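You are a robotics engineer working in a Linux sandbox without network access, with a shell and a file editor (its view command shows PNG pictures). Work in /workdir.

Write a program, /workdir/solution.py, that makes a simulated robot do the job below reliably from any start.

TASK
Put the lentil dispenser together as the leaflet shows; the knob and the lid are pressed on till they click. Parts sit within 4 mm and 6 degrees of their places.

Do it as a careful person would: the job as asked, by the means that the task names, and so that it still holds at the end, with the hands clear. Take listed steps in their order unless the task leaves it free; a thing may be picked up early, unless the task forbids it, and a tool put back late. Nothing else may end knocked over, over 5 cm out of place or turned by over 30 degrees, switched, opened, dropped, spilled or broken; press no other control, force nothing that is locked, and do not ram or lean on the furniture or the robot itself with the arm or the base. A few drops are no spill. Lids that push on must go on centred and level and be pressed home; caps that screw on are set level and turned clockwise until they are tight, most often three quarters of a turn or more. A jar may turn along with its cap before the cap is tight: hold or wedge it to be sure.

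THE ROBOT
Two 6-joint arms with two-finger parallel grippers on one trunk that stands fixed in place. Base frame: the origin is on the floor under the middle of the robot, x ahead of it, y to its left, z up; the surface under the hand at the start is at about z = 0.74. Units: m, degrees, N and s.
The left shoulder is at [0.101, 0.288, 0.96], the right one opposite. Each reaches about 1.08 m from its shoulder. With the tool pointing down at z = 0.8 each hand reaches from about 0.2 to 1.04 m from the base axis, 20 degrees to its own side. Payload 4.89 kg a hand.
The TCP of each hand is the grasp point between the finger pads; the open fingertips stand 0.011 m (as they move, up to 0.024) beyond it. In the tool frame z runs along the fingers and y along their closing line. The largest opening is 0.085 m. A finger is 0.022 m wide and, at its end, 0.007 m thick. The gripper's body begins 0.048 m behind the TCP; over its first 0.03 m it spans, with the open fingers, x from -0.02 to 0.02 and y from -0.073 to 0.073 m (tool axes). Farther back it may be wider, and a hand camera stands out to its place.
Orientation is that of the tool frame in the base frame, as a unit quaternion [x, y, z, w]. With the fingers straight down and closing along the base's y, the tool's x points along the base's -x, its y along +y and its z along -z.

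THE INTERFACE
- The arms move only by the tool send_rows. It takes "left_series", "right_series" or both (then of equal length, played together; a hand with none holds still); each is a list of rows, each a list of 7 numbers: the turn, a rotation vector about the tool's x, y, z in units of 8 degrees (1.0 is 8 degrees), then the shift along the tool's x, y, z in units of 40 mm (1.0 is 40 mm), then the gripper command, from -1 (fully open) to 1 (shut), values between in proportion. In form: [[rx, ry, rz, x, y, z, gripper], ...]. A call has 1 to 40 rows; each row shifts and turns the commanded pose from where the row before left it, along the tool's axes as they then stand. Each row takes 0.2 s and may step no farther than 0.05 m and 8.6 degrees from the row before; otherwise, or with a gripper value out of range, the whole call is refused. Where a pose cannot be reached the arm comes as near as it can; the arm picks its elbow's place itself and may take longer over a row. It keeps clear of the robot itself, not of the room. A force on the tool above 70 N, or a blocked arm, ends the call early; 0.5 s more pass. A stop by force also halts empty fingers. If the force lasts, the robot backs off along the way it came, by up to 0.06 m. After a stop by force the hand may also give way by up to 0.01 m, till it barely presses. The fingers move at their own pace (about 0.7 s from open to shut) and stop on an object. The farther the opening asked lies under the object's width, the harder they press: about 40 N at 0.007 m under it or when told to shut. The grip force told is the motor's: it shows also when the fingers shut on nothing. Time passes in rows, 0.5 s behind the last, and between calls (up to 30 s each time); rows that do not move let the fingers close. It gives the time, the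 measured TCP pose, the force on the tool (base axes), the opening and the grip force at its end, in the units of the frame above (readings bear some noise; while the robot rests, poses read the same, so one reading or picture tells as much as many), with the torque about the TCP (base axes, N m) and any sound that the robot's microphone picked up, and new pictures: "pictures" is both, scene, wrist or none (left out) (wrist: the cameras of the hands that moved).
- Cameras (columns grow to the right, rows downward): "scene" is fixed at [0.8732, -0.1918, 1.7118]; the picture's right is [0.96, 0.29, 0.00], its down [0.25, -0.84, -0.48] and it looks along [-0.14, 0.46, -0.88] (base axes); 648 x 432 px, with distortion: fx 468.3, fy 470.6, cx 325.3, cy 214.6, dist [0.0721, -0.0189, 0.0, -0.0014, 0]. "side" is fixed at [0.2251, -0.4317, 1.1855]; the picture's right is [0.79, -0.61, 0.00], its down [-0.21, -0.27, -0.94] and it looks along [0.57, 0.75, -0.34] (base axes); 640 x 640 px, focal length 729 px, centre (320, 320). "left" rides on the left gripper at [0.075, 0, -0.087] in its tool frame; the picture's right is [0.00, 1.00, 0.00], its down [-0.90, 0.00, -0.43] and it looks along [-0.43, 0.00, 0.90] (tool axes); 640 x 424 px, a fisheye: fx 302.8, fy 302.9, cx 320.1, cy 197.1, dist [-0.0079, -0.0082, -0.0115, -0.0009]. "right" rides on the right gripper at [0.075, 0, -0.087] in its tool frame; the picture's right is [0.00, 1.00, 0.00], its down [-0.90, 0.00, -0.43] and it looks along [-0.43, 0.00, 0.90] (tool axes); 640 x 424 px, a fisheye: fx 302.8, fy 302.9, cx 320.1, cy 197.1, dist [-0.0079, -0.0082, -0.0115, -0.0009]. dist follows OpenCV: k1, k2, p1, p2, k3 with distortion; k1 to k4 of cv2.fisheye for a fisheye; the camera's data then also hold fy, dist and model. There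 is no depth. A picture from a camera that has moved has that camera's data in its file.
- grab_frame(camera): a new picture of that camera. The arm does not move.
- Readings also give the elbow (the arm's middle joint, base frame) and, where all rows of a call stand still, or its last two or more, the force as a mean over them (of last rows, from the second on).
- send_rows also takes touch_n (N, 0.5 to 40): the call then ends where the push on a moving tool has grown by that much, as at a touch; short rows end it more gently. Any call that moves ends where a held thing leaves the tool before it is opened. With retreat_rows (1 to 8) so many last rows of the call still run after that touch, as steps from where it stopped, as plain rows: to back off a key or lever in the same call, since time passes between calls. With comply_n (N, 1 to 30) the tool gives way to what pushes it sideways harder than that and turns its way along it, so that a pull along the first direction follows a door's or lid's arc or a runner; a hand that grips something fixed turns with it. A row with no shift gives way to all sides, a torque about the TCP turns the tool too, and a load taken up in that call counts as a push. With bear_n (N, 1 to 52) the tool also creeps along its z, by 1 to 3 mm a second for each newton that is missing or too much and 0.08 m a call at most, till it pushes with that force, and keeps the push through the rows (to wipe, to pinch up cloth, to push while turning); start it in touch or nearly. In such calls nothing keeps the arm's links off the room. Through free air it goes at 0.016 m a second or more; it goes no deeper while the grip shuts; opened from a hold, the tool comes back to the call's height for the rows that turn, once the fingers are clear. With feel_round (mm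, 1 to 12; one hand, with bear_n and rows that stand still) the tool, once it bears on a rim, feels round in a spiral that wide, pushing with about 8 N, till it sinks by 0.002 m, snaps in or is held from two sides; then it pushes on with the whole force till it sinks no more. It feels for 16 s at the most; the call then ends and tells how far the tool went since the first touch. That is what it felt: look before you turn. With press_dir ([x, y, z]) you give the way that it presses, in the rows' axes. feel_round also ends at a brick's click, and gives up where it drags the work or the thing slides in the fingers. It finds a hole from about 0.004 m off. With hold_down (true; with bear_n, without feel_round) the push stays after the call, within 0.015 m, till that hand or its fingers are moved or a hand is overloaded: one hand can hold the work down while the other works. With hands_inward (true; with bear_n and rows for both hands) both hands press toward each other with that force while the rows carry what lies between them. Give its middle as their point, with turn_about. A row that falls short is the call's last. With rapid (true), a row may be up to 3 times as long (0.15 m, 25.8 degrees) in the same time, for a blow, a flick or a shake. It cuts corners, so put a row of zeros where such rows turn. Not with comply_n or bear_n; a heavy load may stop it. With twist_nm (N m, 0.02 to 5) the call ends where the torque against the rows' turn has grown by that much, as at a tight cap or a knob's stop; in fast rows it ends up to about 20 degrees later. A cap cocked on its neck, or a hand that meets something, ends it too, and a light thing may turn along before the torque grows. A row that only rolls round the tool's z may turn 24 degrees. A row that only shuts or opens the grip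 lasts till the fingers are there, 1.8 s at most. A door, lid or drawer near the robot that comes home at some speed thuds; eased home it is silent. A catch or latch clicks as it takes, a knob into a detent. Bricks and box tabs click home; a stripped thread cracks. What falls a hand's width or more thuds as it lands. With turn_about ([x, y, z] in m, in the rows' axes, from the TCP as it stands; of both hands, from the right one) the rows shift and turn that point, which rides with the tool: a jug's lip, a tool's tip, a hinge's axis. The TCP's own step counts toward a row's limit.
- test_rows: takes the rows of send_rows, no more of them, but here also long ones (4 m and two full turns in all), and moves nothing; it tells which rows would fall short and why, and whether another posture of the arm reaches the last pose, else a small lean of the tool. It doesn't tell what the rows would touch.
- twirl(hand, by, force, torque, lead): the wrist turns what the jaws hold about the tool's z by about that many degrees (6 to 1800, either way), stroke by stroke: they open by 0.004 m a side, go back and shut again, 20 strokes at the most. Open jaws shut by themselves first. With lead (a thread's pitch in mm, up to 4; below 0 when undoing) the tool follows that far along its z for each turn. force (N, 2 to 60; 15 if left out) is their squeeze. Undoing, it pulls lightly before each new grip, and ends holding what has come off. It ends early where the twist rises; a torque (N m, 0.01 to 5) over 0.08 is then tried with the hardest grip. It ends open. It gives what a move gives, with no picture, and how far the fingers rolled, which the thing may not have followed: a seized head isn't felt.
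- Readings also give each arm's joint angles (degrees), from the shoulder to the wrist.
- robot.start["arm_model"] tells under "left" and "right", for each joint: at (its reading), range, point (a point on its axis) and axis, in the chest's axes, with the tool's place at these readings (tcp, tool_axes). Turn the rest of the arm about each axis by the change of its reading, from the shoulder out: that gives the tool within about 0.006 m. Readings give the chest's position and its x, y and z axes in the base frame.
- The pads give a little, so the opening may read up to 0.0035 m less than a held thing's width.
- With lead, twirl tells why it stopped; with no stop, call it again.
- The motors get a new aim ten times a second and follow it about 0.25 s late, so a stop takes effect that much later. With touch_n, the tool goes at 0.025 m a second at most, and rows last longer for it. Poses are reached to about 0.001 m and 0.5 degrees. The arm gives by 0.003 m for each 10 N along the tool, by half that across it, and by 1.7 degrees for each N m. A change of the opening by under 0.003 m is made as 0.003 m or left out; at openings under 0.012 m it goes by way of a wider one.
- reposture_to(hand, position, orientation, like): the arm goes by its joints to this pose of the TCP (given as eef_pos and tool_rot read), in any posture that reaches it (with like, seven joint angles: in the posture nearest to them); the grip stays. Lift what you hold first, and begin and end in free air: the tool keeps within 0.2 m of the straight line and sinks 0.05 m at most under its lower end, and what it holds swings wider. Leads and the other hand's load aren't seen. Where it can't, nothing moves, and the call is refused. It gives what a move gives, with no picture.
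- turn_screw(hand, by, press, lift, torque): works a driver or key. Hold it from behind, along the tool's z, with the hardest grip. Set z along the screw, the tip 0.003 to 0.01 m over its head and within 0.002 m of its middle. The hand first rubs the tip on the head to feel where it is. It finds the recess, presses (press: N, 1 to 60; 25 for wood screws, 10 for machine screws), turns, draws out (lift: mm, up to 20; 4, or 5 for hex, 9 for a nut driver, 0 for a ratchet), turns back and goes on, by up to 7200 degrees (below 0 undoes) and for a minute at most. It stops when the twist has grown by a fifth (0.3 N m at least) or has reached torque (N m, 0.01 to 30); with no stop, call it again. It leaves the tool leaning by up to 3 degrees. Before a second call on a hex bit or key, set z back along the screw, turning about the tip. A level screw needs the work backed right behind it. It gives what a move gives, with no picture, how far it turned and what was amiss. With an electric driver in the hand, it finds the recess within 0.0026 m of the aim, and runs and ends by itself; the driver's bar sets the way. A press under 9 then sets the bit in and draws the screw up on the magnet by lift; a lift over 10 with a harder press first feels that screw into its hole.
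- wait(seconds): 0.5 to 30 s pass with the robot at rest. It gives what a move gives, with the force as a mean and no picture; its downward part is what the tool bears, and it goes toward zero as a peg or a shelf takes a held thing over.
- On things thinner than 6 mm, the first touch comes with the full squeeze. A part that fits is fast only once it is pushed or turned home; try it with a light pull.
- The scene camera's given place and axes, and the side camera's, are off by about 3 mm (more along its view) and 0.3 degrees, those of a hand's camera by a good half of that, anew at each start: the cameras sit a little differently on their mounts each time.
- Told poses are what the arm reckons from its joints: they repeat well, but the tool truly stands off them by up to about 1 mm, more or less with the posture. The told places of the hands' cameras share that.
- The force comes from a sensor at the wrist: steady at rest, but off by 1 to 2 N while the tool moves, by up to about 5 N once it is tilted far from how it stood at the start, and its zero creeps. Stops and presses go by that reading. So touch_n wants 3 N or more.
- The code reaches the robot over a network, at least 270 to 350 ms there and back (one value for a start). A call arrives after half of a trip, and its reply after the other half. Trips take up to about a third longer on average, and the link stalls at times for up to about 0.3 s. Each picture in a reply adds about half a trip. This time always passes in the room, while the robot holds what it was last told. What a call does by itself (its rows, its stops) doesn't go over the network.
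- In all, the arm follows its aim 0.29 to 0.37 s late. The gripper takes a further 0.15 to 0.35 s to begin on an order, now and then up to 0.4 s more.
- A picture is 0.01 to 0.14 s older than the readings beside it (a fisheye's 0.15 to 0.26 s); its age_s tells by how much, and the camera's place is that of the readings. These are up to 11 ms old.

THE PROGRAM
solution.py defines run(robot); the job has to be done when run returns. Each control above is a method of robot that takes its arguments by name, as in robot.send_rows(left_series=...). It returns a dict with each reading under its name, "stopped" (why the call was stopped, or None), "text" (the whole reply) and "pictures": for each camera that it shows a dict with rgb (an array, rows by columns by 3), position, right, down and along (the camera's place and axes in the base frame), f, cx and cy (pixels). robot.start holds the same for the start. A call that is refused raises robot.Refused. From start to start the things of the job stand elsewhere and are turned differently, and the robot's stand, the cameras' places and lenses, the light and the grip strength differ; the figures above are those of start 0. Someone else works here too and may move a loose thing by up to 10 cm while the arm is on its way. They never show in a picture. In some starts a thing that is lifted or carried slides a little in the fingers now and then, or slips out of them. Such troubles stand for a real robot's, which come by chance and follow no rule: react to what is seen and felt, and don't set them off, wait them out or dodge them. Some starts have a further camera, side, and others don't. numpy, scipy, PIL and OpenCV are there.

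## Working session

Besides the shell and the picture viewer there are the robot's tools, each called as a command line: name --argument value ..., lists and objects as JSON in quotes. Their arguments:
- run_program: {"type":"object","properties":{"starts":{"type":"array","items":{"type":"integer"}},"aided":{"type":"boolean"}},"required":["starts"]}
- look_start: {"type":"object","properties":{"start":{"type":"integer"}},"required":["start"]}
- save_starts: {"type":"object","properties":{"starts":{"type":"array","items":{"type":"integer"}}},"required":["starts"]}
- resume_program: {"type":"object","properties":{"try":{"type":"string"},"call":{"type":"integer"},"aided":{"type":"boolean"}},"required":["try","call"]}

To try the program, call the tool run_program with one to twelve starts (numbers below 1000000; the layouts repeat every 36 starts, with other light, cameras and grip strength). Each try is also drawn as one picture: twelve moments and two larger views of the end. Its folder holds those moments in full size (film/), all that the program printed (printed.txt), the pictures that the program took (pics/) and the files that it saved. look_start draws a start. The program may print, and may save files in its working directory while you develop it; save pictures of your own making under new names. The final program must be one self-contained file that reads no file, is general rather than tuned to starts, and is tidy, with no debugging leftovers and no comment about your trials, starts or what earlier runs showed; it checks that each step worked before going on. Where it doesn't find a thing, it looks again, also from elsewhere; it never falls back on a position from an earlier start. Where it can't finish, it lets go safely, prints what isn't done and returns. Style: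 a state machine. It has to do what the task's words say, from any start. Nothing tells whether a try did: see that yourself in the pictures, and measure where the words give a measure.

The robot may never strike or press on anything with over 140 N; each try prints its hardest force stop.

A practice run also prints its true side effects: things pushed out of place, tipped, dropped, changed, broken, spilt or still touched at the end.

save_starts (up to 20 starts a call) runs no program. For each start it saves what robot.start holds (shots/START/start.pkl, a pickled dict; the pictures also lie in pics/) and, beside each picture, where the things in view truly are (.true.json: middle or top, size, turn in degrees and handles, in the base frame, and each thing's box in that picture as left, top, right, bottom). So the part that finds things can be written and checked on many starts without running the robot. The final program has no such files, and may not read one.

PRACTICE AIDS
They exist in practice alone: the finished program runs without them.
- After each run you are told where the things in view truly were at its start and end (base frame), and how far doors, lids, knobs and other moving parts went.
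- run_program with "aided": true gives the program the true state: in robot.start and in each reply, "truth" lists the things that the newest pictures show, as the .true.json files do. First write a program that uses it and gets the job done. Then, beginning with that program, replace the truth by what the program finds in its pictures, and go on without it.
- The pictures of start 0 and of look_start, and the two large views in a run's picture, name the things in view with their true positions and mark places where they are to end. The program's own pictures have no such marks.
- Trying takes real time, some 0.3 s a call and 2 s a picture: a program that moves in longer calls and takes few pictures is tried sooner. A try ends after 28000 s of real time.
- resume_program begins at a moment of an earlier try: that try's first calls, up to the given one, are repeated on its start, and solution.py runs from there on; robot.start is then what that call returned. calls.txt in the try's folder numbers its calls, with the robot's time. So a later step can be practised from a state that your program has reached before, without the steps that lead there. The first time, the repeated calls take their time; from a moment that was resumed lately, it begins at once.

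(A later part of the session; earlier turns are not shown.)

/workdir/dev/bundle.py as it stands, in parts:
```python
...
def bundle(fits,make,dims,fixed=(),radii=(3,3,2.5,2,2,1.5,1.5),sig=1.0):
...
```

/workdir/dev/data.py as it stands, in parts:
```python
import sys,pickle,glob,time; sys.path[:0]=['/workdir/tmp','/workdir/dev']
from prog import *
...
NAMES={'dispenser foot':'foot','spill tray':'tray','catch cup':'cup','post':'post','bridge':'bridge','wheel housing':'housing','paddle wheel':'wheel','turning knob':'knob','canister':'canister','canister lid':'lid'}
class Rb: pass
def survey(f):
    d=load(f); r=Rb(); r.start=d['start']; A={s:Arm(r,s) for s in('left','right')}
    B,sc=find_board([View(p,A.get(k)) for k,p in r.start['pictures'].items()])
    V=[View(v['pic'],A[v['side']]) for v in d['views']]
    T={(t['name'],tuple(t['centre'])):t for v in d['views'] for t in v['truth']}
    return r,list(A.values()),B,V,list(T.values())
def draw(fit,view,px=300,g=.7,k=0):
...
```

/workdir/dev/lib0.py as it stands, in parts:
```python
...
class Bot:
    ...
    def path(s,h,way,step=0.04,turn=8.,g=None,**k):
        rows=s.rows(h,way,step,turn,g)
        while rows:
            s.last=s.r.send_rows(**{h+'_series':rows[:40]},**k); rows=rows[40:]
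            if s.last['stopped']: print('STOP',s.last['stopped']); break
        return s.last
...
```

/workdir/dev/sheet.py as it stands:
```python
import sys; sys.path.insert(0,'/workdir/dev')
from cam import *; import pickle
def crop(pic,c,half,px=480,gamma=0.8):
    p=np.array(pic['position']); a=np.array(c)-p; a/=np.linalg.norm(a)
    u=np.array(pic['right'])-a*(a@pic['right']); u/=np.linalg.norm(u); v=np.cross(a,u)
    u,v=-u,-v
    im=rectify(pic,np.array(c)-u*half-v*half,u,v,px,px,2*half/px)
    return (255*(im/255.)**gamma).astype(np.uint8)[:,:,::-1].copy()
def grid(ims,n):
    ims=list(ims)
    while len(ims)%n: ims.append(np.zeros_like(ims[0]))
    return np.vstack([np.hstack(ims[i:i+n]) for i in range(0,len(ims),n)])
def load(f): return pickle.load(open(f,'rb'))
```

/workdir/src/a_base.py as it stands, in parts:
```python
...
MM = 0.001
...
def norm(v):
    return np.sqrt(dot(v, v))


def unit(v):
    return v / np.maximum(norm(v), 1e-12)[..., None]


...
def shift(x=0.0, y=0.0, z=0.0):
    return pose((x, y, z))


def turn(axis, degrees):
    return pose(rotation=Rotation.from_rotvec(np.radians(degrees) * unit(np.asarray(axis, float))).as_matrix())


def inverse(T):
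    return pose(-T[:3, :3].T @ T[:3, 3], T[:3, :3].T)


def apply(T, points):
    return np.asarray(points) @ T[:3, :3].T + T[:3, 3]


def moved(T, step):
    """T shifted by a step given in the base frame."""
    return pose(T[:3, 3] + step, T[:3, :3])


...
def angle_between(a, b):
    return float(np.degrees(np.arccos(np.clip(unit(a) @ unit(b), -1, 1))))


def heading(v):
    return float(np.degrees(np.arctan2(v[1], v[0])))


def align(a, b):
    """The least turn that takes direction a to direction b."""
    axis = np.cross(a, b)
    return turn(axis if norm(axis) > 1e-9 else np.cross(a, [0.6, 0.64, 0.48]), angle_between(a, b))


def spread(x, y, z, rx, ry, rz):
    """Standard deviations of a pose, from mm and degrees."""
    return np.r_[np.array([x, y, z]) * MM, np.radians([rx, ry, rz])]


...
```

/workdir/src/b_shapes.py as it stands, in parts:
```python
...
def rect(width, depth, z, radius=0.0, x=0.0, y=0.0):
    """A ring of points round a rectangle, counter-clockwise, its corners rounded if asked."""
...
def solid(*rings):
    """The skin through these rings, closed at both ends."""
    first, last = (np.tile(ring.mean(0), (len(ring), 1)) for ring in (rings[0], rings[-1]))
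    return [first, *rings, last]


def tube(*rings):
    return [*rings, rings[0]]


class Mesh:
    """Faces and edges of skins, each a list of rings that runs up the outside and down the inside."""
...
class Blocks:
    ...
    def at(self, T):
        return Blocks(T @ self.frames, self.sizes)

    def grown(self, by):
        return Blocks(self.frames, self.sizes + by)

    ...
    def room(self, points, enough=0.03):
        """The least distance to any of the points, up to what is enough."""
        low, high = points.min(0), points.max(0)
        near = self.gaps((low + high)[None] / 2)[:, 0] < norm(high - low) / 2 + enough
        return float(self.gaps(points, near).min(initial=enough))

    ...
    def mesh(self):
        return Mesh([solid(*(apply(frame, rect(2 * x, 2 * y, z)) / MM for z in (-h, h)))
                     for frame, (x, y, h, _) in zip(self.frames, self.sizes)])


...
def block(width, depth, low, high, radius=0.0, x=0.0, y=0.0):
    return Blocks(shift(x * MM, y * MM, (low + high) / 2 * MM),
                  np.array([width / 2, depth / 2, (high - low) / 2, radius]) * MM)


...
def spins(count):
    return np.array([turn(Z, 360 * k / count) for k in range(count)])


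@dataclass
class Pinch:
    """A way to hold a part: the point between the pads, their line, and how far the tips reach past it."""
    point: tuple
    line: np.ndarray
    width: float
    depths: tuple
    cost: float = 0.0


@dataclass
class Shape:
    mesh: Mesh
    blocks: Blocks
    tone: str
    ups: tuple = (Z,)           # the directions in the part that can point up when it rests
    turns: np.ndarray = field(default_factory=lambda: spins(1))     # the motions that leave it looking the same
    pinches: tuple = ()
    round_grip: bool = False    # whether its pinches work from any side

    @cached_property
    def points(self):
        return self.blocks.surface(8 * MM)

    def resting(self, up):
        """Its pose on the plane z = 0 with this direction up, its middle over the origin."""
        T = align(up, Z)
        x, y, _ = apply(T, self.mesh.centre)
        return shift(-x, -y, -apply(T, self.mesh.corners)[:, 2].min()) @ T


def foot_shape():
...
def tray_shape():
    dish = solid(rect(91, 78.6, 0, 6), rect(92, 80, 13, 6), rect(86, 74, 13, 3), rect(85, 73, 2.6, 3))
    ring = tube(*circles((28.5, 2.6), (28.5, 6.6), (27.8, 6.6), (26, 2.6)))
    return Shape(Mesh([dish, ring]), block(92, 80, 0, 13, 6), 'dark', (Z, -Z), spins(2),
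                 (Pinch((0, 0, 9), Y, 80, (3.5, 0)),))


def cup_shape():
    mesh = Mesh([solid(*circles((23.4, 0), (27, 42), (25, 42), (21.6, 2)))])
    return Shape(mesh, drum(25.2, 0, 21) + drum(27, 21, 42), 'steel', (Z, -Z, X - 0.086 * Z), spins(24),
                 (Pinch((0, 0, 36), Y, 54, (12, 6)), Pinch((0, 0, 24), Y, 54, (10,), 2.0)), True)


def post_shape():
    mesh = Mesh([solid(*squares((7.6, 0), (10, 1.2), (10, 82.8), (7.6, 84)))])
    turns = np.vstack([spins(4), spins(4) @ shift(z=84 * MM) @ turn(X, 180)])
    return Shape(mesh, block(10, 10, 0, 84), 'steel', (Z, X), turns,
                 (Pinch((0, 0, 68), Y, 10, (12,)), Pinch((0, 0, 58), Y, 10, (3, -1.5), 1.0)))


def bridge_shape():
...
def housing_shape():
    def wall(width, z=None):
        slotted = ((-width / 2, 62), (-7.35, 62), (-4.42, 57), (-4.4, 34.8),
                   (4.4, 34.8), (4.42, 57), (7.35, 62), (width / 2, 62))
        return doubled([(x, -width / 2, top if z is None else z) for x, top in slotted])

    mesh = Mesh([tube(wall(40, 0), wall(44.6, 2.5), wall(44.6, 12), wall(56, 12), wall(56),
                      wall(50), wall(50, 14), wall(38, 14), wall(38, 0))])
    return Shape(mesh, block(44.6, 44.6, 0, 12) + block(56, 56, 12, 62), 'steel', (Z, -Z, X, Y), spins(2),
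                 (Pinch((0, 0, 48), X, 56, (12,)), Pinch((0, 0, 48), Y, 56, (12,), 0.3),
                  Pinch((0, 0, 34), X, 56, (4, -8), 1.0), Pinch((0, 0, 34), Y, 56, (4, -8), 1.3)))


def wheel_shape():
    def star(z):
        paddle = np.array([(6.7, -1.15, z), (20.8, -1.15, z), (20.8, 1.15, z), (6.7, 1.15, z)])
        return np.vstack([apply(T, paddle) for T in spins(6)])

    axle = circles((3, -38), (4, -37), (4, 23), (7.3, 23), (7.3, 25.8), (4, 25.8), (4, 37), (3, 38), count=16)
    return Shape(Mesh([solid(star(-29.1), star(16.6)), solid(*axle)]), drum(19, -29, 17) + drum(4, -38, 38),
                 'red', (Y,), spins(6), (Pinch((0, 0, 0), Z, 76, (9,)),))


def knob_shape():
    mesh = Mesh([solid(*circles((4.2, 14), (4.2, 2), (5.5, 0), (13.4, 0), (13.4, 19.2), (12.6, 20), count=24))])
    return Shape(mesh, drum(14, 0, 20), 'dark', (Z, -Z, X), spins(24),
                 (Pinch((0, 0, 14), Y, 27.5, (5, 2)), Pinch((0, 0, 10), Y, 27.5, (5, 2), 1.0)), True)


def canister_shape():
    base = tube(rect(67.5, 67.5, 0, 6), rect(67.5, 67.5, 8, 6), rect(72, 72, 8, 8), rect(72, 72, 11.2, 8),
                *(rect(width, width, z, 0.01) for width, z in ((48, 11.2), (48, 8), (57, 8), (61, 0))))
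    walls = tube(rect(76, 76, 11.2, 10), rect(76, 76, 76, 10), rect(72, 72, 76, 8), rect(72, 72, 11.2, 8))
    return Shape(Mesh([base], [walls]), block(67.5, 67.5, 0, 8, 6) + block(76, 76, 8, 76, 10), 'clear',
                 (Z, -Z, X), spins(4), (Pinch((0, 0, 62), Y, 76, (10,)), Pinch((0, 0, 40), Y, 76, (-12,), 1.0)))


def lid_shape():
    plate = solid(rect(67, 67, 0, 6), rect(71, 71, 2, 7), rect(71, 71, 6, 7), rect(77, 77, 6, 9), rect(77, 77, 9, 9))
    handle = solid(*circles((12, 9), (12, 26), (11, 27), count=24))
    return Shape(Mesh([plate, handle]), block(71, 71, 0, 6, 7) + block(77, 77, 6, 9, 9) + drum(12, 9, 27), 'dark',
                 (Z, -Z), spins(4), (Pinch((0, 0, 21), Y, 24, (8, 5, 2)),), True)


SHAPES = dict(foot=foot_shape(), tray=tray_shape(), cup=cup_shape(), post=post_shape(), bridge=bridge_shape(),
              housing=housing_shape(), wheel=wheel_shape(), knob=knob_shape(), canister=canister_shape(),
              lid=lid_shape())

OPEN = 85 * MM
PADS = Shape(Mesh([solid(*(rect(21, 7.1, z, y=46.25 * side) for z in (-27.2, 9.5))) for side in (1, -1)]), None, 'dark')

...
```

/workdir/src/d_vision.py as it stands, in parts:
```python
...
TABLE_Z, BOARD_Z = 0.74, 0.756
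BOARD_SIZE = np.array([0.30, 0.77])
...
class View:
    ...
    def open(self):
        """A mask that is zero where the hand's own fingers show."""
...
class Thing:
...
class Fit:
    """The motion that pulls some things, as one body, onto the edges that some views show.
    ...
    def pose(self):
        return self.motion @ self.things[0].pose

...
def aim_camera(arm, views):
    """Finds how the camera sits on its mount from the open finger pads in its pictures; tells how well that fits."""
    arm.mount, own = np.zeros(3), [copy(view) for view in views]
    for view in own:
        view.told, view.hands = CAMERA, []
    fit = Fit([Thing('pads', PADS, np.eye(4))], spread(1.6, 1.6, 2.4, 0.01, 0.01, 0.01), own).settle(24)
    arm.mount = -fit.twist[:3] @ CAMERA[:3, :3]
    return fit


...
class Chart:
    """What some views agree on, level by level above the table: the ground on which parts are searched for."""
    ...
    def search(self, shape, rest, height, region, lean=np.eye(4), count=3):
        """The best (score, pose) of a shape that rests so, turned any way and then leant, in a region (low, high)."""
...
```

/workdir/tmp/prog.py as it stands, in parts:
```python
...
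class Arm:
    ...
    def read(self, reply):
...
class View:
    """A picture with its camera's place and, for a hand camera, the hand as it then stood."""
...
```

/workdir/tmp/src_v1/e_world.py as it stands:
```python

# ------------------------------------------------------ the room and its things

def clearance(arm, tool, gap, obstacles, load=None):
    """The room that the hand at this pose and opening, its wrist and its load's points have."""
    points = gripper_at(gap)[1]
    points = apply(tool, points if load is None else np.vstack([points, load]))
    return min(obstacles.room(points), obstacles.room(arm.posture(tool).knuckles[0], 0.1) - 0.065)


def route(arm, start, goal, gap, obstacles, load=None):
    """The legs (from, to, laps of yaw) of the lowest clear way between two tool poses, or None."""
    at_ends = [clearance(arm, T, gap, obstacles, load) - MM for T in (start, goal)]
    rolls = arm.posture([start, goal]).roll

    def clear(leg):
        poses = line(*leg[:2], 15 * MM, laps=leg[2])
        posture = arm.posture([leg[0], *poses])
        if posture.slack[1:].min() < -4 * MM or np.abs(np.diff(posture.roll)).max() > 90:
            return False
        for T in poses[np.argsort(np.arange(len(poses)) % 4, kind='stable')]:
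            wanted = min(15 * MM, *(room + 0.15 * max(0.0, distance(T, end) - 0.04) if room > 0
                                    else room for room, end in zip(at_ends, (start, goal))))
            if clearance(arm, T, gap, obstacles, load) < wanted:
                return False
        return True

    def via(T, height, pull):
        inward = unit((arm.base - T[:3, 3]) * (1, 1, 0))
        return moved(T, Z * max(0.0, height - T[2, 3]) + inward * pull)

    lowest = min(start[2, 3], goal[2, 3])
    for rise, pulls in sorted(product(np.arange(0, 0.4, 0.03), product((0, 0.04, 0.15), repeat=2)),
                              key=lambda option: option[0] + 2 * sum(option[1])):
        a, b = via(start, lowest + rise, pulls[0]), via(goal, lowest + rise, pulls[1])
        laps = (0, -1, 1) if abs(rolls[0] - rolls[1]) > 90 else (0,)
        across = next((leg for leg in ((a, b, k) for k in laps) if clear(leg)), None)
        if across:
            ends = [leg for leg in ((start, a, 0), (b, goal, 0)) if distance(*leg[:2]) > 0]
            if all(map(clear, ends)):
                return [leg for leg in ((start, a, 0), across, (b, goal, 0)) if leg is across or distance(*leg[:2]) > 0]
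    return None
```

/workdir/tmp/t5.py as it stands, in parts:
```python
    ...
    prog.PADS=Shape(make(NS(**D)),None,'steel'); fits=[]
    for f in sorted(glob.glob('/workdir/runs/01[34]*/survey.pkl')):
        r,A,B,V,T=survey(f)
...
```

View /workdir/tmp/a.png

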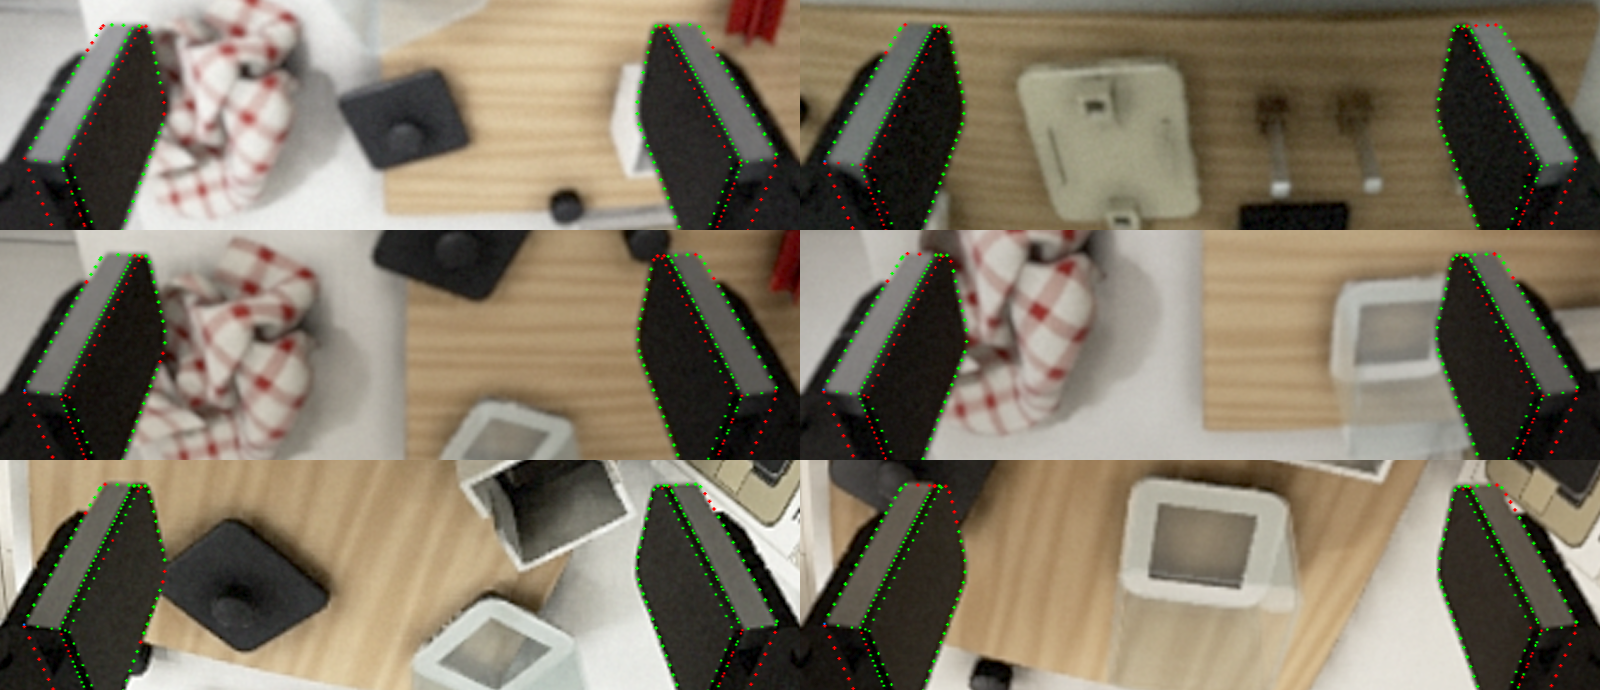

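```bash
cd /workdir && python3 - <<'E'
s=open('src/b_shapes.py').read()
a=s.index("PADS = Shape("); b=s.index("\n",a)
s=s[:a]+s[b+1:]
s=s.replace('''SHAPES = dict(foot=foot_shape(), tray=tray_shape(), cup=cup_shape(), post=post_shape(), bridge=bridge_shape(),
              housing=housing_shape(), wheel=wheel_shape(), knob=knob_shape(), canister=canister_shape(),
              lid=lid_shape())
''','''def board_shape():
    skins, blocks = [solid(rect(300, 770, -16, 7), rect(300, 770, 0, 7))], block(300, 770, -16, 0)
    for place in HOLDERS:
        x, y, _ = place[:3, 3] / MM
        levels = (21.6, 0), (21.6, 20.6), (14.4, 20.6), (10.8, 18), (10.8, 1)
        skins.append(solid(*(rect(width, width, z, x=x, y=y) for width, z in levels)))
        blocks += block(22, 22, 0, 21, x=x, y=y)
    return Shape(Mesh(skins), blocks, 'wood')


def leaflet_shape():
    """The sheet on its easel, from the middle of its lower edge."""
    lean = turn(Y, 28.5)
    sheet = [apply(lean, ring) for ring in solid(rect(2, 420, 0, x=1), rect(2, 420, 302, x=1))]
    return Shape(Mesh([sheet]), block(30, 424, 0, 305, x=13).at(lean) + block(170, 424, 0, 20, x=82), 'pale')


def pads_shape():
    """The finger pads of the open gripper, in the tool frame: rubber on a grey backing."""
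    def outline(y):
        return apply(turn(X, 90), np.vstack([rect(21, 37, y, 4.1, y=-7.7)[:10], rect(21, 37, y, y=-7.5)[2:]]))

    layers = [solid(outline(inner), outline(outer)) for inner, outer in ((42.8, 44.2), (44.21, 49.8))]
    return Shape(Mesh([[apply(T, ring) for ring in layer] for T in spins(2) for layer in layers]), None, 'steel')


HOLDERS = [shift(-75 * MM, y * MM) for y in (135, 195)]     # where the board has sockets for the loose posts
BOARD, LEAFLET, PADS = board_shape(), leaflet_shape(), pads_shape()
SHAPES = dict(foot=foot_shape(), tray=tray_shape(), cup=cup_shape(), post=post_shape(), bridge=bridge_shape(),
              housing=housing_shape(), wheel=wheel_shape(), knob=knob_shape(), canister=canister_shape(),
              lid=lid_shape())
''')
s=s.replace('''    round_grip: bool = False    # whether its pinches work from any side
''','''    round_grip: bool = False    # whether its pinches work from any side
    doubles: tuple = ()         # the motions that leave it looking nearly the same
''')
s=s.replace('''Pinch((0, 0, 34), Y, 56, (4, -8), 1.3)))''','''Pinch((0, 0, 34), Y, 56, (4, -8), 1.3)), doubles=(turn(Z, 90),))''')
s=s.replace('''(Pinch((0, 0, 0), Z, 76, (9,)),))''','''(Pinch((0, 0, 0), Z, 76, (9,)),),
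                 doubles=(shift(z=-12.5 * MM) @ turn(X, 180),))''')
open('src/b_shapes.py','w').write(s)
s=open('src/d_vision.py').read()
s=s.replace("spread(1.6, 1.6, 2.4, 0.01, 0.01, 0.01), own).settle(24)","spread(1.8, 1.8, 3, 0.01, 0.01, 0.01), own).settle(60)")
open('src/d_vision.py','w').write(s)
s=open('src/e_world.py').read()
a=s.index('def clearance(')
open('src/f_plan.py','w').write('\n\n# ---------------------------------------------------------------- planning\n\n'+s[a:]+('' if s.endswith('\n') else '\n'))
open('src/e_world.py','w').write('''

# ------------------------------------------------------ the room and its things

SURE, LIKELY = 0.55, 0.36       # scores of a fit
LOOSE = spread(4, 4, 4, 5, 5, 5)
RESTING = spread(2, 2, 0.6, 0.05, 0.05, 2.5)


def identify(thing, slop, views, others, tries=1):
    """The best fit of a thing near its pose, or near a pose that could be taken for it."""
    return max((Fit([thing.at(thing.pose @ T)], slop, views, others).settle(tries)
                for T in (np.eye(4), *thing.shape.doubles)), key=Fit.score)


class World:
    def __init__(self, board):
        self.board = Thing('board', BOARD, board)
        self.leaflet = Thing('leaflet', LEAFLET, board @ shift(0.168, 0, TABLE_Z - BOARD_Z))
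        self.parts = {name: Thing(name, SHAPES[name.split()[-1]]) for name in ('foot', *SEATS)}
        self.leaflet_seen = False

    def known(self, without=()):
        return [thing for thing in self.parts.values() if thing.pose is not None and thing not in without]

    def missing(self):
        return [thing for thing in self.parts.values() if thing.pose is None]

    def furniture(self):
        table = block(600, 1500, -756, -16, x=120)
        walls = block(100, 2400, -756, 1000, x=400) + block(2000, 100, -756, 1000, y=690)
        doubt = (0, 0 if self.leaflet_seen else 0.06, 0, 0)
        return (table + walls).at(self.board.pose) + self.board.blocks + self.leaflet.blocks.grown(doubt)

    def obstacles(self, without=()):
        return sum((thing.blocks for thing in self.known(without)), self.furniture())

    def measure_furniture(self, views):
        self.board.pose = Fit([self.board], spread(8, 8, 0.1, 0.01, 0.01, 0.5), views).settle(16).pose
        start = self.board.pose @ shift(0.168, 0, TABLE_Z - BOARD_Z)
        fits = [Fit([self.leaflet.at(start @ shift(y=y))], spread(5, 5, 0.5, 0.1, 1, 1), views).settle(3)
                for y in np.arange(-0.07, 0.08, 0.01)]
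        best = max(fits, key=Fit.score)
        self.leaflet_seen = best.score() > LIKELY
        self.leaflet.pose = best.pose if self.leaflet_seen else start

    def guesses(self, thing, chart, usual):
        """Poses in which the chart may show a part: upright on the board if usual, else any way and anywhere."""
        shape, middle, half = thing.shape, self.board.pose[:2, 3], BOARD_SIZE / 2
        rests = [shape.resting(up) for up in shape.ups]
        if usual:
            found = chart.search(shape, rests[0], BOARD_Z, (middle - half - 0.02, middle + half + 0.02))
            return [T for _, T in found] + [self.board.pose @ T for T in HOLDERS if shape is SHAPES['post']]
        found = []
        for rest, level in product(rests, (TABLE_Z, TABLE_Z + 8 * MM, BOARD_Z, BOARD_Z + 14 * MM)):
            found += chart.search(shape, rest, level, (middle - half - 0.2, middle + half + 0.2), count=2)
        for out, lean in product((X, -X, Y, -Y), (20, 35)):
            edge, strip = middle + out[:2] * (half + 0.01), np.where(out[:2], 0.03, half + 0.03)
            found += chart.search(shape, rests[0], TABLE_Z, (edge - strip, edge + strip), turn(np.cross(Z, out), lean), 2)
        found.sort(key=lambda guess: -guess[0])
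        return [T for _, T in found if self.vacant(thing.at(T))][:10]

    def vacant(self, thing):
        """Whether no part that has been found, and no furniture, stands in a thing's place."""
        points = apply(thing.pose, thing.shape.points)
        solids = sum((other.blocks for other in self.known()), self.leaflet.blocks)
        return solids.room(points) > -4.5 * MM and points[:, 2].min() > TABLE_Z - 8 * MM

    def find(self, views):
        """Looks for the missing parts in these views, and takes the surest finds first."""
        chart, finds = Chart(views, self.board.pose), []
        for usual, needed in ((True, SURE), (False, LIKELY)):
            for thing in self.missing():
                for T in self.guesses(thing, chart, usual):
                    fit = identify(thing.at(T), LOOSE, views, self.known())
                    finds.append((fit.score(), thing, fit.pose))
            for score, thing, T in sorted(finds, key=lambda find: -find[0]):
                if score > needed and thing.pose is None and self.vacant(thing.at(T)):
                    thing.pose = T
                    self.settle(thing, views)

    def settle(self, thing, views):
        """Lays a part flat where it nearly is so, unless the views show otherwise."""
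        shape, others = thing.shape, self.known([thing])
        free = Fit([thing], LOOSE, views, others).settle()
        thing.pose = free.pose
        up = min((T[:3, :3] @ up for T in thing.pose @ shape.turns for up in shape.ups), key=lambda v: -unit(v)[2])
        if angle_between(up, Z) < 12:
            centre = pose(thing.centre)
            T = centre @ align(up, Z) @ inverse(centre) @ thing.pose
            low = apply(T, shape.mesh.corners)[:, 2].min()
            level = min((TABLE_Z, BOARD_Z), key=lambda z: abs(z - low))
            flat = Fit([thing.at(moved(T, Z * (level - low)))], RESTING, views, others).settle(4)
            if flat.score() > free.score() - 0.06:
                thing.pose = flat.pose
''')
s=open('src/b_shapes.py').read()
s=s.replace('''OPEN = 85 * MM
''','''

@dataclass
class Seat:
    """Where a part belongs: on which part, how it lies there, and the way that it goes in."""
    carrier: str
    place: np.ndarray           # its pose in the carrier's frame
    travel: float               # how far it sinks in, in mm
    way: np.ndarray = field(default_factory=lambda: -Z)     # in its own frame
    clicks: bool = False


SEATS = {       # in the leaflet's order; the knob's side is -y
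    'tray': Seat('foot', shift(z=14 * MM), 18),
    'cup': Seat('tray', shift(z=2.6 * MM), 11),
    'first post': Seat('foot', shift(-58 * MM, 0, 14 * MM), 18),
    'second post': Seat('foot', shift(58 * MM, 0, 14 * MM), 18),
    'bridge': Seat('foot', shift(z=84 * MM), 14),
    'housing': Seat('bridge', shift(z=8 * MM), 12),
    'wheel': Seat('housing', shift(0, -6.2 * MM, 39 * MM) @ turn(X, 90), 44, -Y),
    'knob': Seat('housing', shift(0, -30.5 * MM, 39 * MM) @ turn(X, 90), 14, clicks=True),
    'canister': Seat('housing', shift(z=54 * MM), 8),
    'lid': Seat('canister', shift(z=70 * MM), 6, clicks=True),
}

OPEN = 85 * MM
''')
open('src/b_shapes.py','w').write(s)
E
cat >> dev/data.py <<'E'
def true_pose(t):
    """pose of a truth entry; tilted ones only roughly (None)"""
    n=NAMES.get(t['name']); c=np.array(t['centre'])
    if n=='wheel': return pose(c)@turn(Z,t['yaw']+90)@turn(Y,-90)@turn(Z,90)
    if t['tilt']: return None
    return shift(c[0],c[1],t['foot_top_z'][0])@turn(Z,t['yaw'])
def error(thing,T):
    """(dx,dy,dz mm, yaw deg, tilt est, tilt true) of an estimate against the truth list"""
    c=[t for t in T if NAMES.get(t['name'])==thing.name.split()[-1]]
    if not c: return None
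    t=min(c,key=lambda t:norm(np.array(t['centre'])-thing.centre))
    per=360/(thing.shape.turns[:,2,2]>.99).sum(); n=NAMES[t['name']]
    yaw=heading(thing.pose[:3,2])-t['yaw']+90 if n=='wheel' else heading(thing.pose[:3,0])-t['yaw']
    if n=='wheel': per=360
    return np.r_[(thing.centre-t['centre'])*1e3,0 if per<20 else (yaw+per/2)%per-per/2,angle_between(thing.pose[:3,2],Z),t['tilt']]
E
./build.sh; cat > dev/t_find.py <<'E'
import sys; sys.path[:0]=['/workdir/dev']
from data import *
for f in sorted(glob.glob('/workdir/runs/01[34]*/survey.pkl'))[int(sys.argv[1])::2]:
    r,A,B,V,T=survey(f); t0=time.time()
    for a in A: aim_camera(a,[v for v in V if v.arm is a][:3])
    W=World(B); t1=time.time(); W.measure_furniture(V); t2=time.time(); W.find(V); t3=time.time()
    b=[t for t in T if 'board' in t['name']][0]; l=[t for t in T if 'leaflet' in t['name']]
    print(f[14:26],'t %.1f %.1f %.1f'%(t1-t0,t2-t1,t3-t2),'board',((W.board.pose[:2,3]-b['centre'][:2])*1e3).round(1),'leaf',W.leaflet_seen,round(Fit([W.leaflet],LOOSE,V).score(),2),[((W.leaflet.pose[:2,3]-t['centre'][:2])*1e3).round() for t in l[:1]])
    out=''
    for p in W.parts.values():
        if p.pose is None: out+=f' {p.name}:MISSING'; continue
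        e=error(p,T); sc=Fit([p],LOOSE,V,W.known([p])).score()
        out+=f' {p.name[:3]} {sc:.2f}'+(' !'+str(e.round(1)) if norm(e[:3])>2.5 or abs(e[3])>2 or abs(e[4]-e[5])>3 else '')
    print(out)
E
(python3 dev/t_find.py 0 > tmp/o0 2>&1 & python3 dev/t_find.py 1 > tmp/o1 2>&1; wait; cat tmp/o0 tmp/o1)
```

```text
1119 solution.py
013_start0/s t 1.8 1.8 20.0 board [-0.4 -2.9] leaf True 0.6 [array([-94., -11.])]
 foo 0.58 tra 0.74 cup 0.71 fir 0.50 sec 0.53 bri 0.63 hou 0.49 whe 0.55 ![ 0.1 -2.1 -4.7  0.7 91.8 90. ] kno 0.65 ![-0.5 -1.7 -3.9  0.   4.3  0. ] can 0.60 ![-153.3  -51.6   -8.9   27.6    0.4    0. ] lid 0.81 ![ 1.7 -3.6 -3.7  0.   0.8  0. ]
013_start17/ t 2.3 2.0 21.0 board [-0.9  0.3] leaf False 0.13 [array([-109.,    6.])]
 foo 0.61 tra 0.60 cup 0.45 ![-2.1e+00 -1.0e-01  1.0e-01  0.0e+00  1.8e+02  0.0e+00] fir 0.50 ![137.1 -52.1 -39.8 -39.5  89.6   0. ] sec 0.51 ![137.2 -52.1 -39.8 -24.3  89.5   0. ] bri 0.55 hou 0.52 whe 0.49 kno 0.54 ![ -0.8  -2.   -0.    0.    0.  180. ] can 0.50 ![-2.2 -4.4 -0.6 -0.8  4.3  0. ] lid 0.75 ![-0.2 -2.6 -0.5  0.1  0.   0. ]
014_start40/ t 1.9 2.0 20.5 board [-2.3 -2. ] leaf True 0.4 [array([-107.,   -9.])]
 foo 0.67 tra 0.69 cup 0.68 fir 0.54 sec 0.54 bri 0.67 hou 0.51 ![ 1.7 -2.  -0.8 -0.   0.   0. ] whe 0.51 kno 0.60 ![ 0.7 -2.9 -0.4  0.   0.   0. ] can 0.50 ![ 0.  -2.5 -0.   1.3  0.   0. ] lid 0.74
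014_start48/ t 1.6 2.0 12.5 board [-0.7 -0.2] leaf True 0.37 [array([-118.,    3.])]
 foo 0.61 tra 0.62 cup 0.52 fir 0.52 sec 0.54 bri 0.60 hou 0.63 whe 0.60 ![ 0.4  0.  -4.1  0.3 89.6 90. ] kno 0.66 ![ 0.2 -0.6 -5.5  0.   5.2  0. ] can 0.47 lid 0.78 ![-1.6 -1.6 -3.3 -0.3  0.7  0. ]
014_start57/ t 1.9 1.9 11.6 board [-1.2  1.3] leaf True 0.37 [array([-117.,    7.])]
 foo 0.62 tra 0.68 ![-1.  3. -0. -0.  0.  0.] cup 0.47 fir 0.46 ![ 140.3 -111.6  -53.     3.9   90.     0. ] sec 0.45 ![ 140.9 -111.8  -53.     4.6   90.     0. ] bri 0.60 ![-0.5  1.4  2.5 -0.6  7.8  8. ] hou 0.58 whe 0.53 kno 0.62 ![-2.6 -0.2 -4.2  0.   4.3  0. ] can 0.58 lid 0.72 ![-2.2  0.2 -2.5 -0.3  1.2  0. ]
014_start65/ t 2.1 2.4 18.0 board [-1. -1.] leaf True 0.74 [array([-96.,  -1.])]
 foo 0.65 tra 0.64 cup 0.41 fir 0.56 ![  57.5 -113.8  -37.1    0.8   90.     0. ] sec 0.54 ![  55.3 -129.9  -37.1  -33.6   90.     0. ] bri 0.51 hou 0.58 whe 0.58 kno 0.67 ![ 0.5 -0.6 -5.4  0.   3.8  0. ] can 0.46 lid 0.89 ![ 1.1 -1.4 -3.2  0.4  1.7  0. ]
013_start15/ t 1.8 1.8 16.8 board [-0.  -0.5] leaf True 0.8 [array([-94.,   0.])]
 foo 0.70 tra 0.69 cup 0.52 fir 0.50 sec 0.50 bri 0.63 hou 0.60 ![-0.7 -0.8 -0.4 77.3 90.  90. ] whe 0.65 kno 0.66 can 0.50 lid 0.72
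013_start26/ t 2.0 2.0 11.9 board [-1.5 -0.3] leaf True 0.76 [array([-96.,  -1.])]
 foo 0.66 tra 0.66 cup 0.56 ![ 1.4 -1.4 -5.2  0.   1.   0. ] fir 0.54 sec 0.55 bri 0.63 hou 0.62 whe 0.66 kno 0.73 can 0.62 ![-2.8 -0.4  0.8 -0.6  0.   0. ] lid 0.56
014_start44/ t 1.9 2.0 21.9 board [-1.4 -2.1] leaf True 0.38 [array([-105.,   -0.])]
 foo 0.62 tra 0.65 cup 0.51 fir 0.68 ![ 136.2 -134.7  -43.     9.    86.1    0. ] sec 0.59 ![ 134.  -134.8  -37.3   -9.1   90.     0. ] bri 0.59 hou 0.65 whe 0.50 ![-0.7 -1.8 -1.8 -0.5 90.  90. ] kno 0.53 ![ 1.1 -3.5 -0.   0.   0.   0. ] can 0.46 lid 0.55 ![ 1.6 -2.3 -0.1 -0.1  0.   0. ]
014_start56/ t 2.3 2.2 22.1 board [2.  0.1] leaf True 0.46 [array([-93.,  -1.])]
 foo 0.63 tra 0.75 cup 0.53 fir 0.53 sec 0.52 bri 0.69 hou 0.49 whe 0.55 kno 0.62 ![-1.1 -0.6 -6.1  0.   6.3  0. ] can 0.42 ![-33.4 416.4  14.7 -12.2   1.    0. ] lid 0.64
014_start60/ t 2.0 1.9 10.0 board [-1.7  3.9] leaf True 0.53 [array([-96.,  -1.])]
 foo 0.62 tra 0.68 cup 0.66 fir 0.56 ![-0.5  0.6  0.1  4.   0.   0. ] sec 0.52 ![-0.5  0.5  0.1  3.2  0.   0. ] bri 0.68 hou 0.60 whe 0.61 kno 0.59 ![ 1.2  3.6 -0.1  0.   0.   0. ] can 0.55 lid 0.77 ![0.8 2.9 0.1 0.1 0.  0. ]
014_start71/ t 2.1 2.2 20.1 board [-0.8 -0.9] leaf True 0.41 [array([-103.,   -1.])]
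 foo 0.66 tra 0.77 cup 0.53 fir 0.62 ![  91.3 -156.6  -44.7   10.    90.7    0. ] sec 0.61 ![  91.3 -156.1  -44.7   10.2   90.7    0. ] bri 0.61 hou 0.61 whe 0.59 kno 0.72 ![-0.3  1.2 -2.6  0.   3.3  0. ] can 0.47 ![-1.5  1.2 -0.1 -2.3  0.   0. ] lid 0.72
```

```bash
cd /workdir && cat >> dev/data.py <<'E'
def true_things(T):
    out=[Thing(NAMES[t['name']],SHAPES[NAMES[t['name']]],true_pose(t)) for t in T if t['name'] in NAMES]
    b=[t for t in T if 'board' in t['name']][0]
    return [t for t in out if t.pose is not None]+[Thing('board',BOARD,shift(*b['centre'][:2],BOARD_Z)@turn(Z,b['yaw']+90))]
E
cat > tmp/t6.py <<'E'
import sys; sys.path[:0]=['/workdir/dev']
from data import *
np.set_printoptions(suppress=True,linewidth=200)
for f in ['013_start0','013_start17','014_start60','014_start44']:
    r,A,B,V,T=survey(f'runs/{f}/survey.pkl')
    th=true_things(T)
    for a in A:
        vs=[v for v in V if v.arm is a]; aim_camera(a,vs[:3]); print(f,a.side,(a.mount*1e3).round(1))
        for v in vs[:4]:
            fit=Fit(th,spread(2,2,2,.3,.3,.3),[v],frame=v.tool).settle(10)
            print('   ',(fit.twist[:3]*1e3).round(1),np.degrees(fit.twist[3:]).round(2),round(fit.score(),2))
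E
python3 tmp/t6.py
```

```text
013_start0 left [-2.8  1.7  0.3]
    [-0.3 -0.7  0.6] [-0.    0.08  0.05] 0.72
    [ 0.3 -1.   0.7] [0.01 0.05 0.01] 0.76
    [-0.3 -0.3  1.1] [ 0.05  0.2  -0.05] 0.77
    [ 0.  -0.4  1.4] [ 0.01 -0.03  0.03] 0.71
013_start0 right [-0.9 -0.7 -1.1]
    [-1.8 -1.9  1.3] [ 0.07 -0.29  0.06] 0.65
    [ 0.1 -2.7  1.7] [0.2  0.02 0.07] 0.61
    [ 2.7 -2.1  1.9] [0.19 0.2  0.06] 0.57
013_start17 left [0.6 0.8 0.8]
    [ 1.1 -1.6  1.4] [-0.11  0.13 -0.12] 0.69
    [1.8 0.1 1.8] [ 0.1   0.05 -0.07] 0.61
    [-0.4  0.3  2. ] [-0.11  0.16 -0.08] 0.65
    [-0.1  0.8  1.6] [-0.12 -0.13 -0.09] 0.62
013_start17 right [ 0.7  0.8 -3.1]
    [-0.9 -2.9  0.6] [-0.07  0.02  0.08] 0.65
    [ 2.  -2.3 -0.1] [ 0.04 -0.09  0.09] 0.64
    [ 3.  -0.6 -0.3] [ 0.01 -0.12  0.07] 0.67
014_start60 left [-0.  -1.8  2.1]
    [-0.3 -0.8  1. ] [-0.11  0.27  0.14] 0.69
    [ 0.2 -0.7  1.3] [-0.11  0.22  0.17] 0.73
    [ 0.3 -0.4  1. ] [-0.07  0.14  0.11] 0.76
    [0.7 0.  0.5] [-0.06 -0.03  0.14] 0.74
014_start60 right [-0.4 -0.4 -1.5]
    [0.4 1.  1. ] [-0.43 -0.11 -0.2 ] 0.7
    [-1.   1.6  0.5] [-0.22 -0.22 -0.2 ] 0.68
    [-1.8  0.5  1. ] [ 0.02 -0.26 -0.1 ] 0.66
014_start44 left [-1.7 -1.2  6.9]
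    [-1.6 -0.7  1.3] [0.11 0.07 0.26] 0.64
    [-0.6 -1.1  1.4] [0.09 0.11 0.21] 0.67
    [-0.1 -0.3  1.1] [-0.07  0.28  0.22] 0.75
    [ 0.3 -0.5  2.3] [-0.04 -0.01  0.12] 0.67
014_start44 right [ 1.1 -0.6 -1.7]
    [-1.6 -2.   1.5] [0.09 0.17 0.09] 0.56
    [-0.4 -2.4  1.8] [0.27 0.05 0.21] 0.62
    [ 1.5 -1.9  1.3] [ 0.21 -0.03  0.28] 0.65
```

```bash
cd /workdir
ls runs/004_start9/*.pkl runs/005_start9/*.pkl | xargs -n1 basename | tr '\n' ' '; cat > tmp/t6.py <<'E'
import sys; sys.path[:0]=['/workdir/dev']
from data import *
ims=[]
for f in sorted(glob.glob('runs/004_start9/can*.pkl'))[:2]+sorted(glob.glob('runs/005_start9/can*.pkl'))[:4]:
    d=load(f); im=d['pic']['rgb'][:400,110:530]; print(f)
    ims.append(cv2.resize((255*(im/255.)**1.0).astype(np.uint8)[:,:,::-1],None,fx=1.3,fy=1.3,interpolation=cv2.INTER_CUBIC))
cv2.imwrite('/workdir/tmp/a.png',grid(ims,3))
E
python3 tmp/t6.py
```

```text
bridge_0.pkl bridge_1.pkl bridge_2.pkl bridge_3.pkl can_0.pkl can_1.pkl can_2.pkl can_3.pkl cup_0.pkl cup_1.pkl cup_2.pkl cup_3.pkl foot_0.pkl foot_1.pkl foot_2.pkl foot_3.pkl housing_0.pkl housing_1.pkl housing_2.pkl housing_3.pkl knob_0.pkl knob_1.pkl knob_2.pkl knob_3.pkl lid_0.pkl lid_1.pkl lid_2.pkl lid_3.pkl post_0.pkl post_1.pkl post_2.pkl post_3.pkl tray_0.pkl tray_1.pkl tray_2.pkl tray_3.pkl wheel_0.pkl wheel_1.pkl wheel_2.pkl wheel_3.pkl wheel_4.pkl bridge_in.pkl bridge_u0.pkl bridge_u1.pkl can_in.pkl can_u0.pkl can_u1.pkl housing_0.pkl housing_1.pkl housing_2.pkl housing_3.pkl housing_in.pkl housing_u0.pkl housing_u1.pkl knob_in.pkl knob_u0.pkl knob_u1.pkl lid_in.pkl lid_u0.pkl lid_u1.pkl runs/004_start9/can_0.pkl
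runs/004_start9/can_1.pkl
runs/005_start9/can_in.pkl
runs/005_start9/can_u0.pkl
runs/005_start9/can_u1.pkl
```

View /workdir/tmp/a.png

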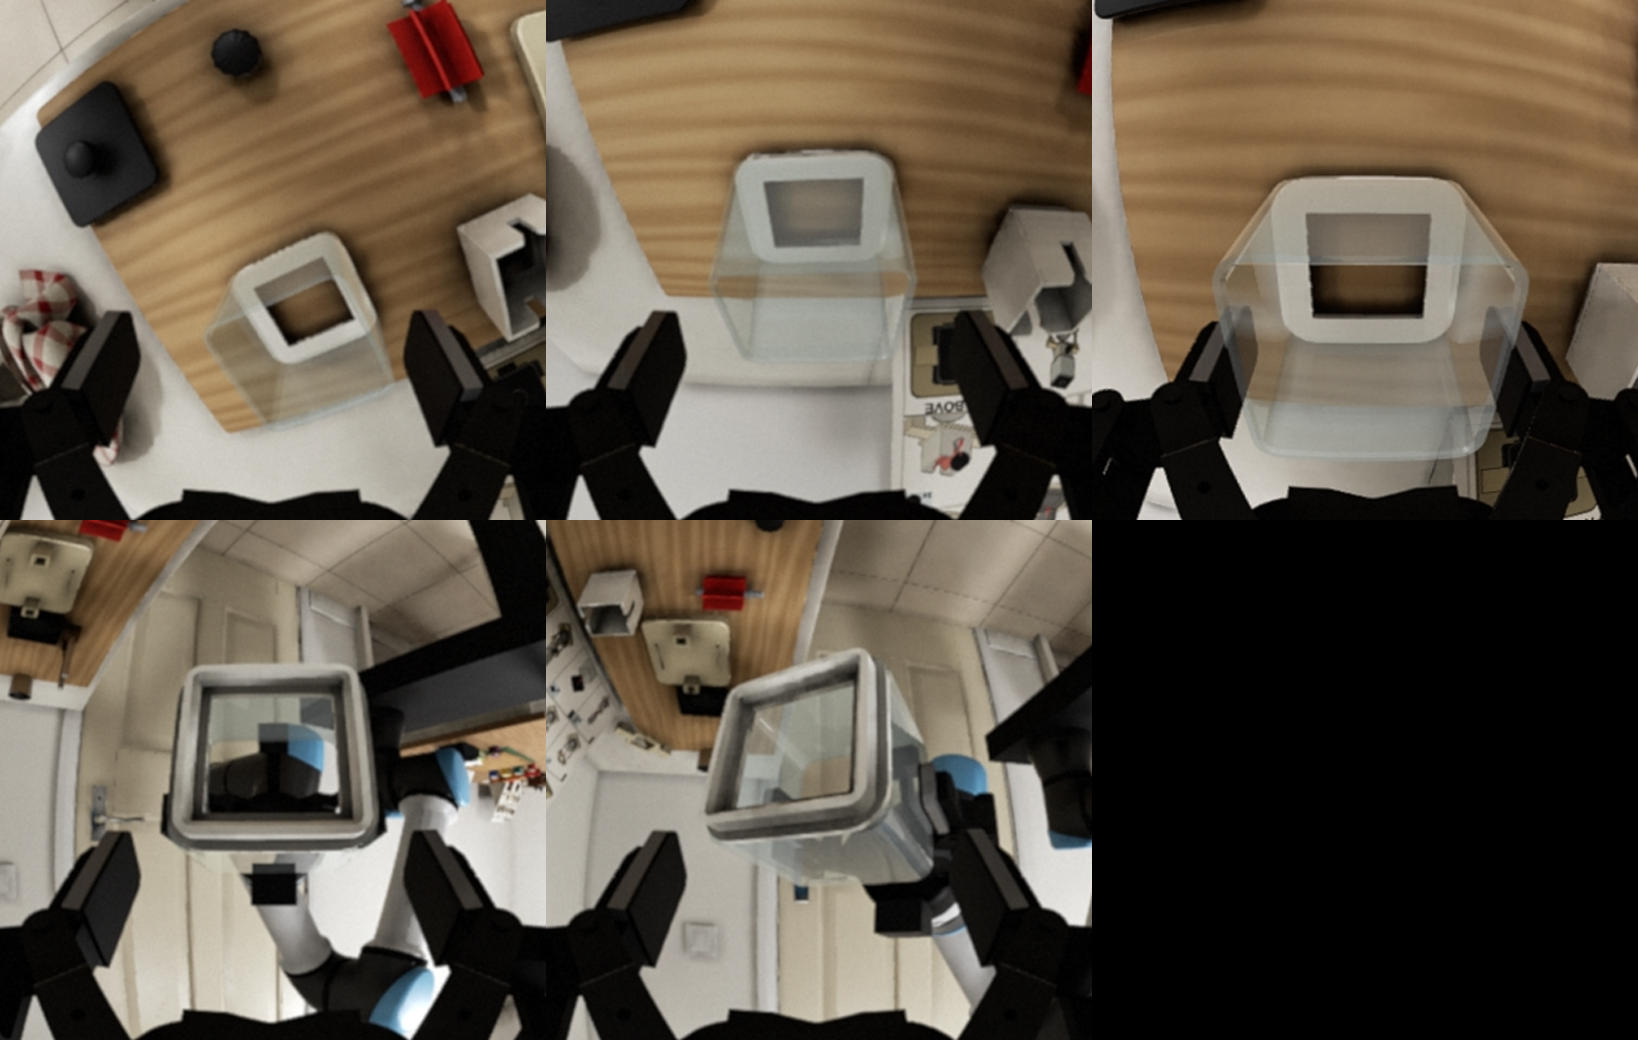

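```bash
cd /workdir && cat > tmp/t6.py <<'E'
import sys; sys.path[:0]=['/workdir/dev']
from bundle import *
def make(p):
    base = tube(rect(67.5, 67.5, 0, 6), rect(67.5, 67.5, p.z0, 6), rect(p.fw, p.fw, p.z0, p.r), rect(p.fw, p.fw, p.z1, p.r),
                *(rect(width, width, z, 0.01) for width, z in ((p.hole, p.z1), (p.hole, p.z0), (57, p.z0), (61, 0))))
    walls = [rect(p.w, p.w, p.z1, p.r), rect(p.w, p.w, p.h, p.r), rect(p.wi, p.wi, p.h, p.r-2), rect(p.wi, p.wi, p.z1, p.r-2)]
    return Mesh([base], [walls])
D=dict(fw=76,r=12,z0=8,z1=11,hole=48,w=76,h=76,wi=72)
sh=Shape(make(NS(**D)),None,'clear'); fits=[]
r=Rb(); r.start=load('/workdir/shots/9/start.pkl'); a=Arm(r,'right'); aim_camera(a,[View(r.start['pictures']['right'],a)])
def add(v,T):
    t=[t for t in true_things(T) if t.name=='canister']
    if t:
        f=Fit([Thing('c',sh,t[0].pose)],spread(2,2,.7,.1,.1,.5),[v]).settle(12)
        if f.traces and f.score()>.4: fits.append(f)
for f in sorted(glob.glob('runs/004_start9/can*.pkl')):
    d=load(f); add(View(d['pic'],a),d['truth'])
for f in sorted(glob.glob('/workdir/runs/01[34]*/survey.pkl')):
    r,A,B,V,T=survey(f); aim_camera(A[1],V[:3])
    for v in V[:3]: add(v,T)
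print(len(fits)); bundle(fits,make,D,('h',))
cv2.imwrite('/workdir/tmp/a.png',grid([draw(f,f.views[0],400,1) for f in fits[:8]],4))
E
python3 tmp/t6.py
```

```text
40
fw=77.5 r=14.0 z0=8.9 z1=9.3 hole=47.4 w=76.9 wi=73.4? | scores [0.61 0.72 0.8  0.94]
```

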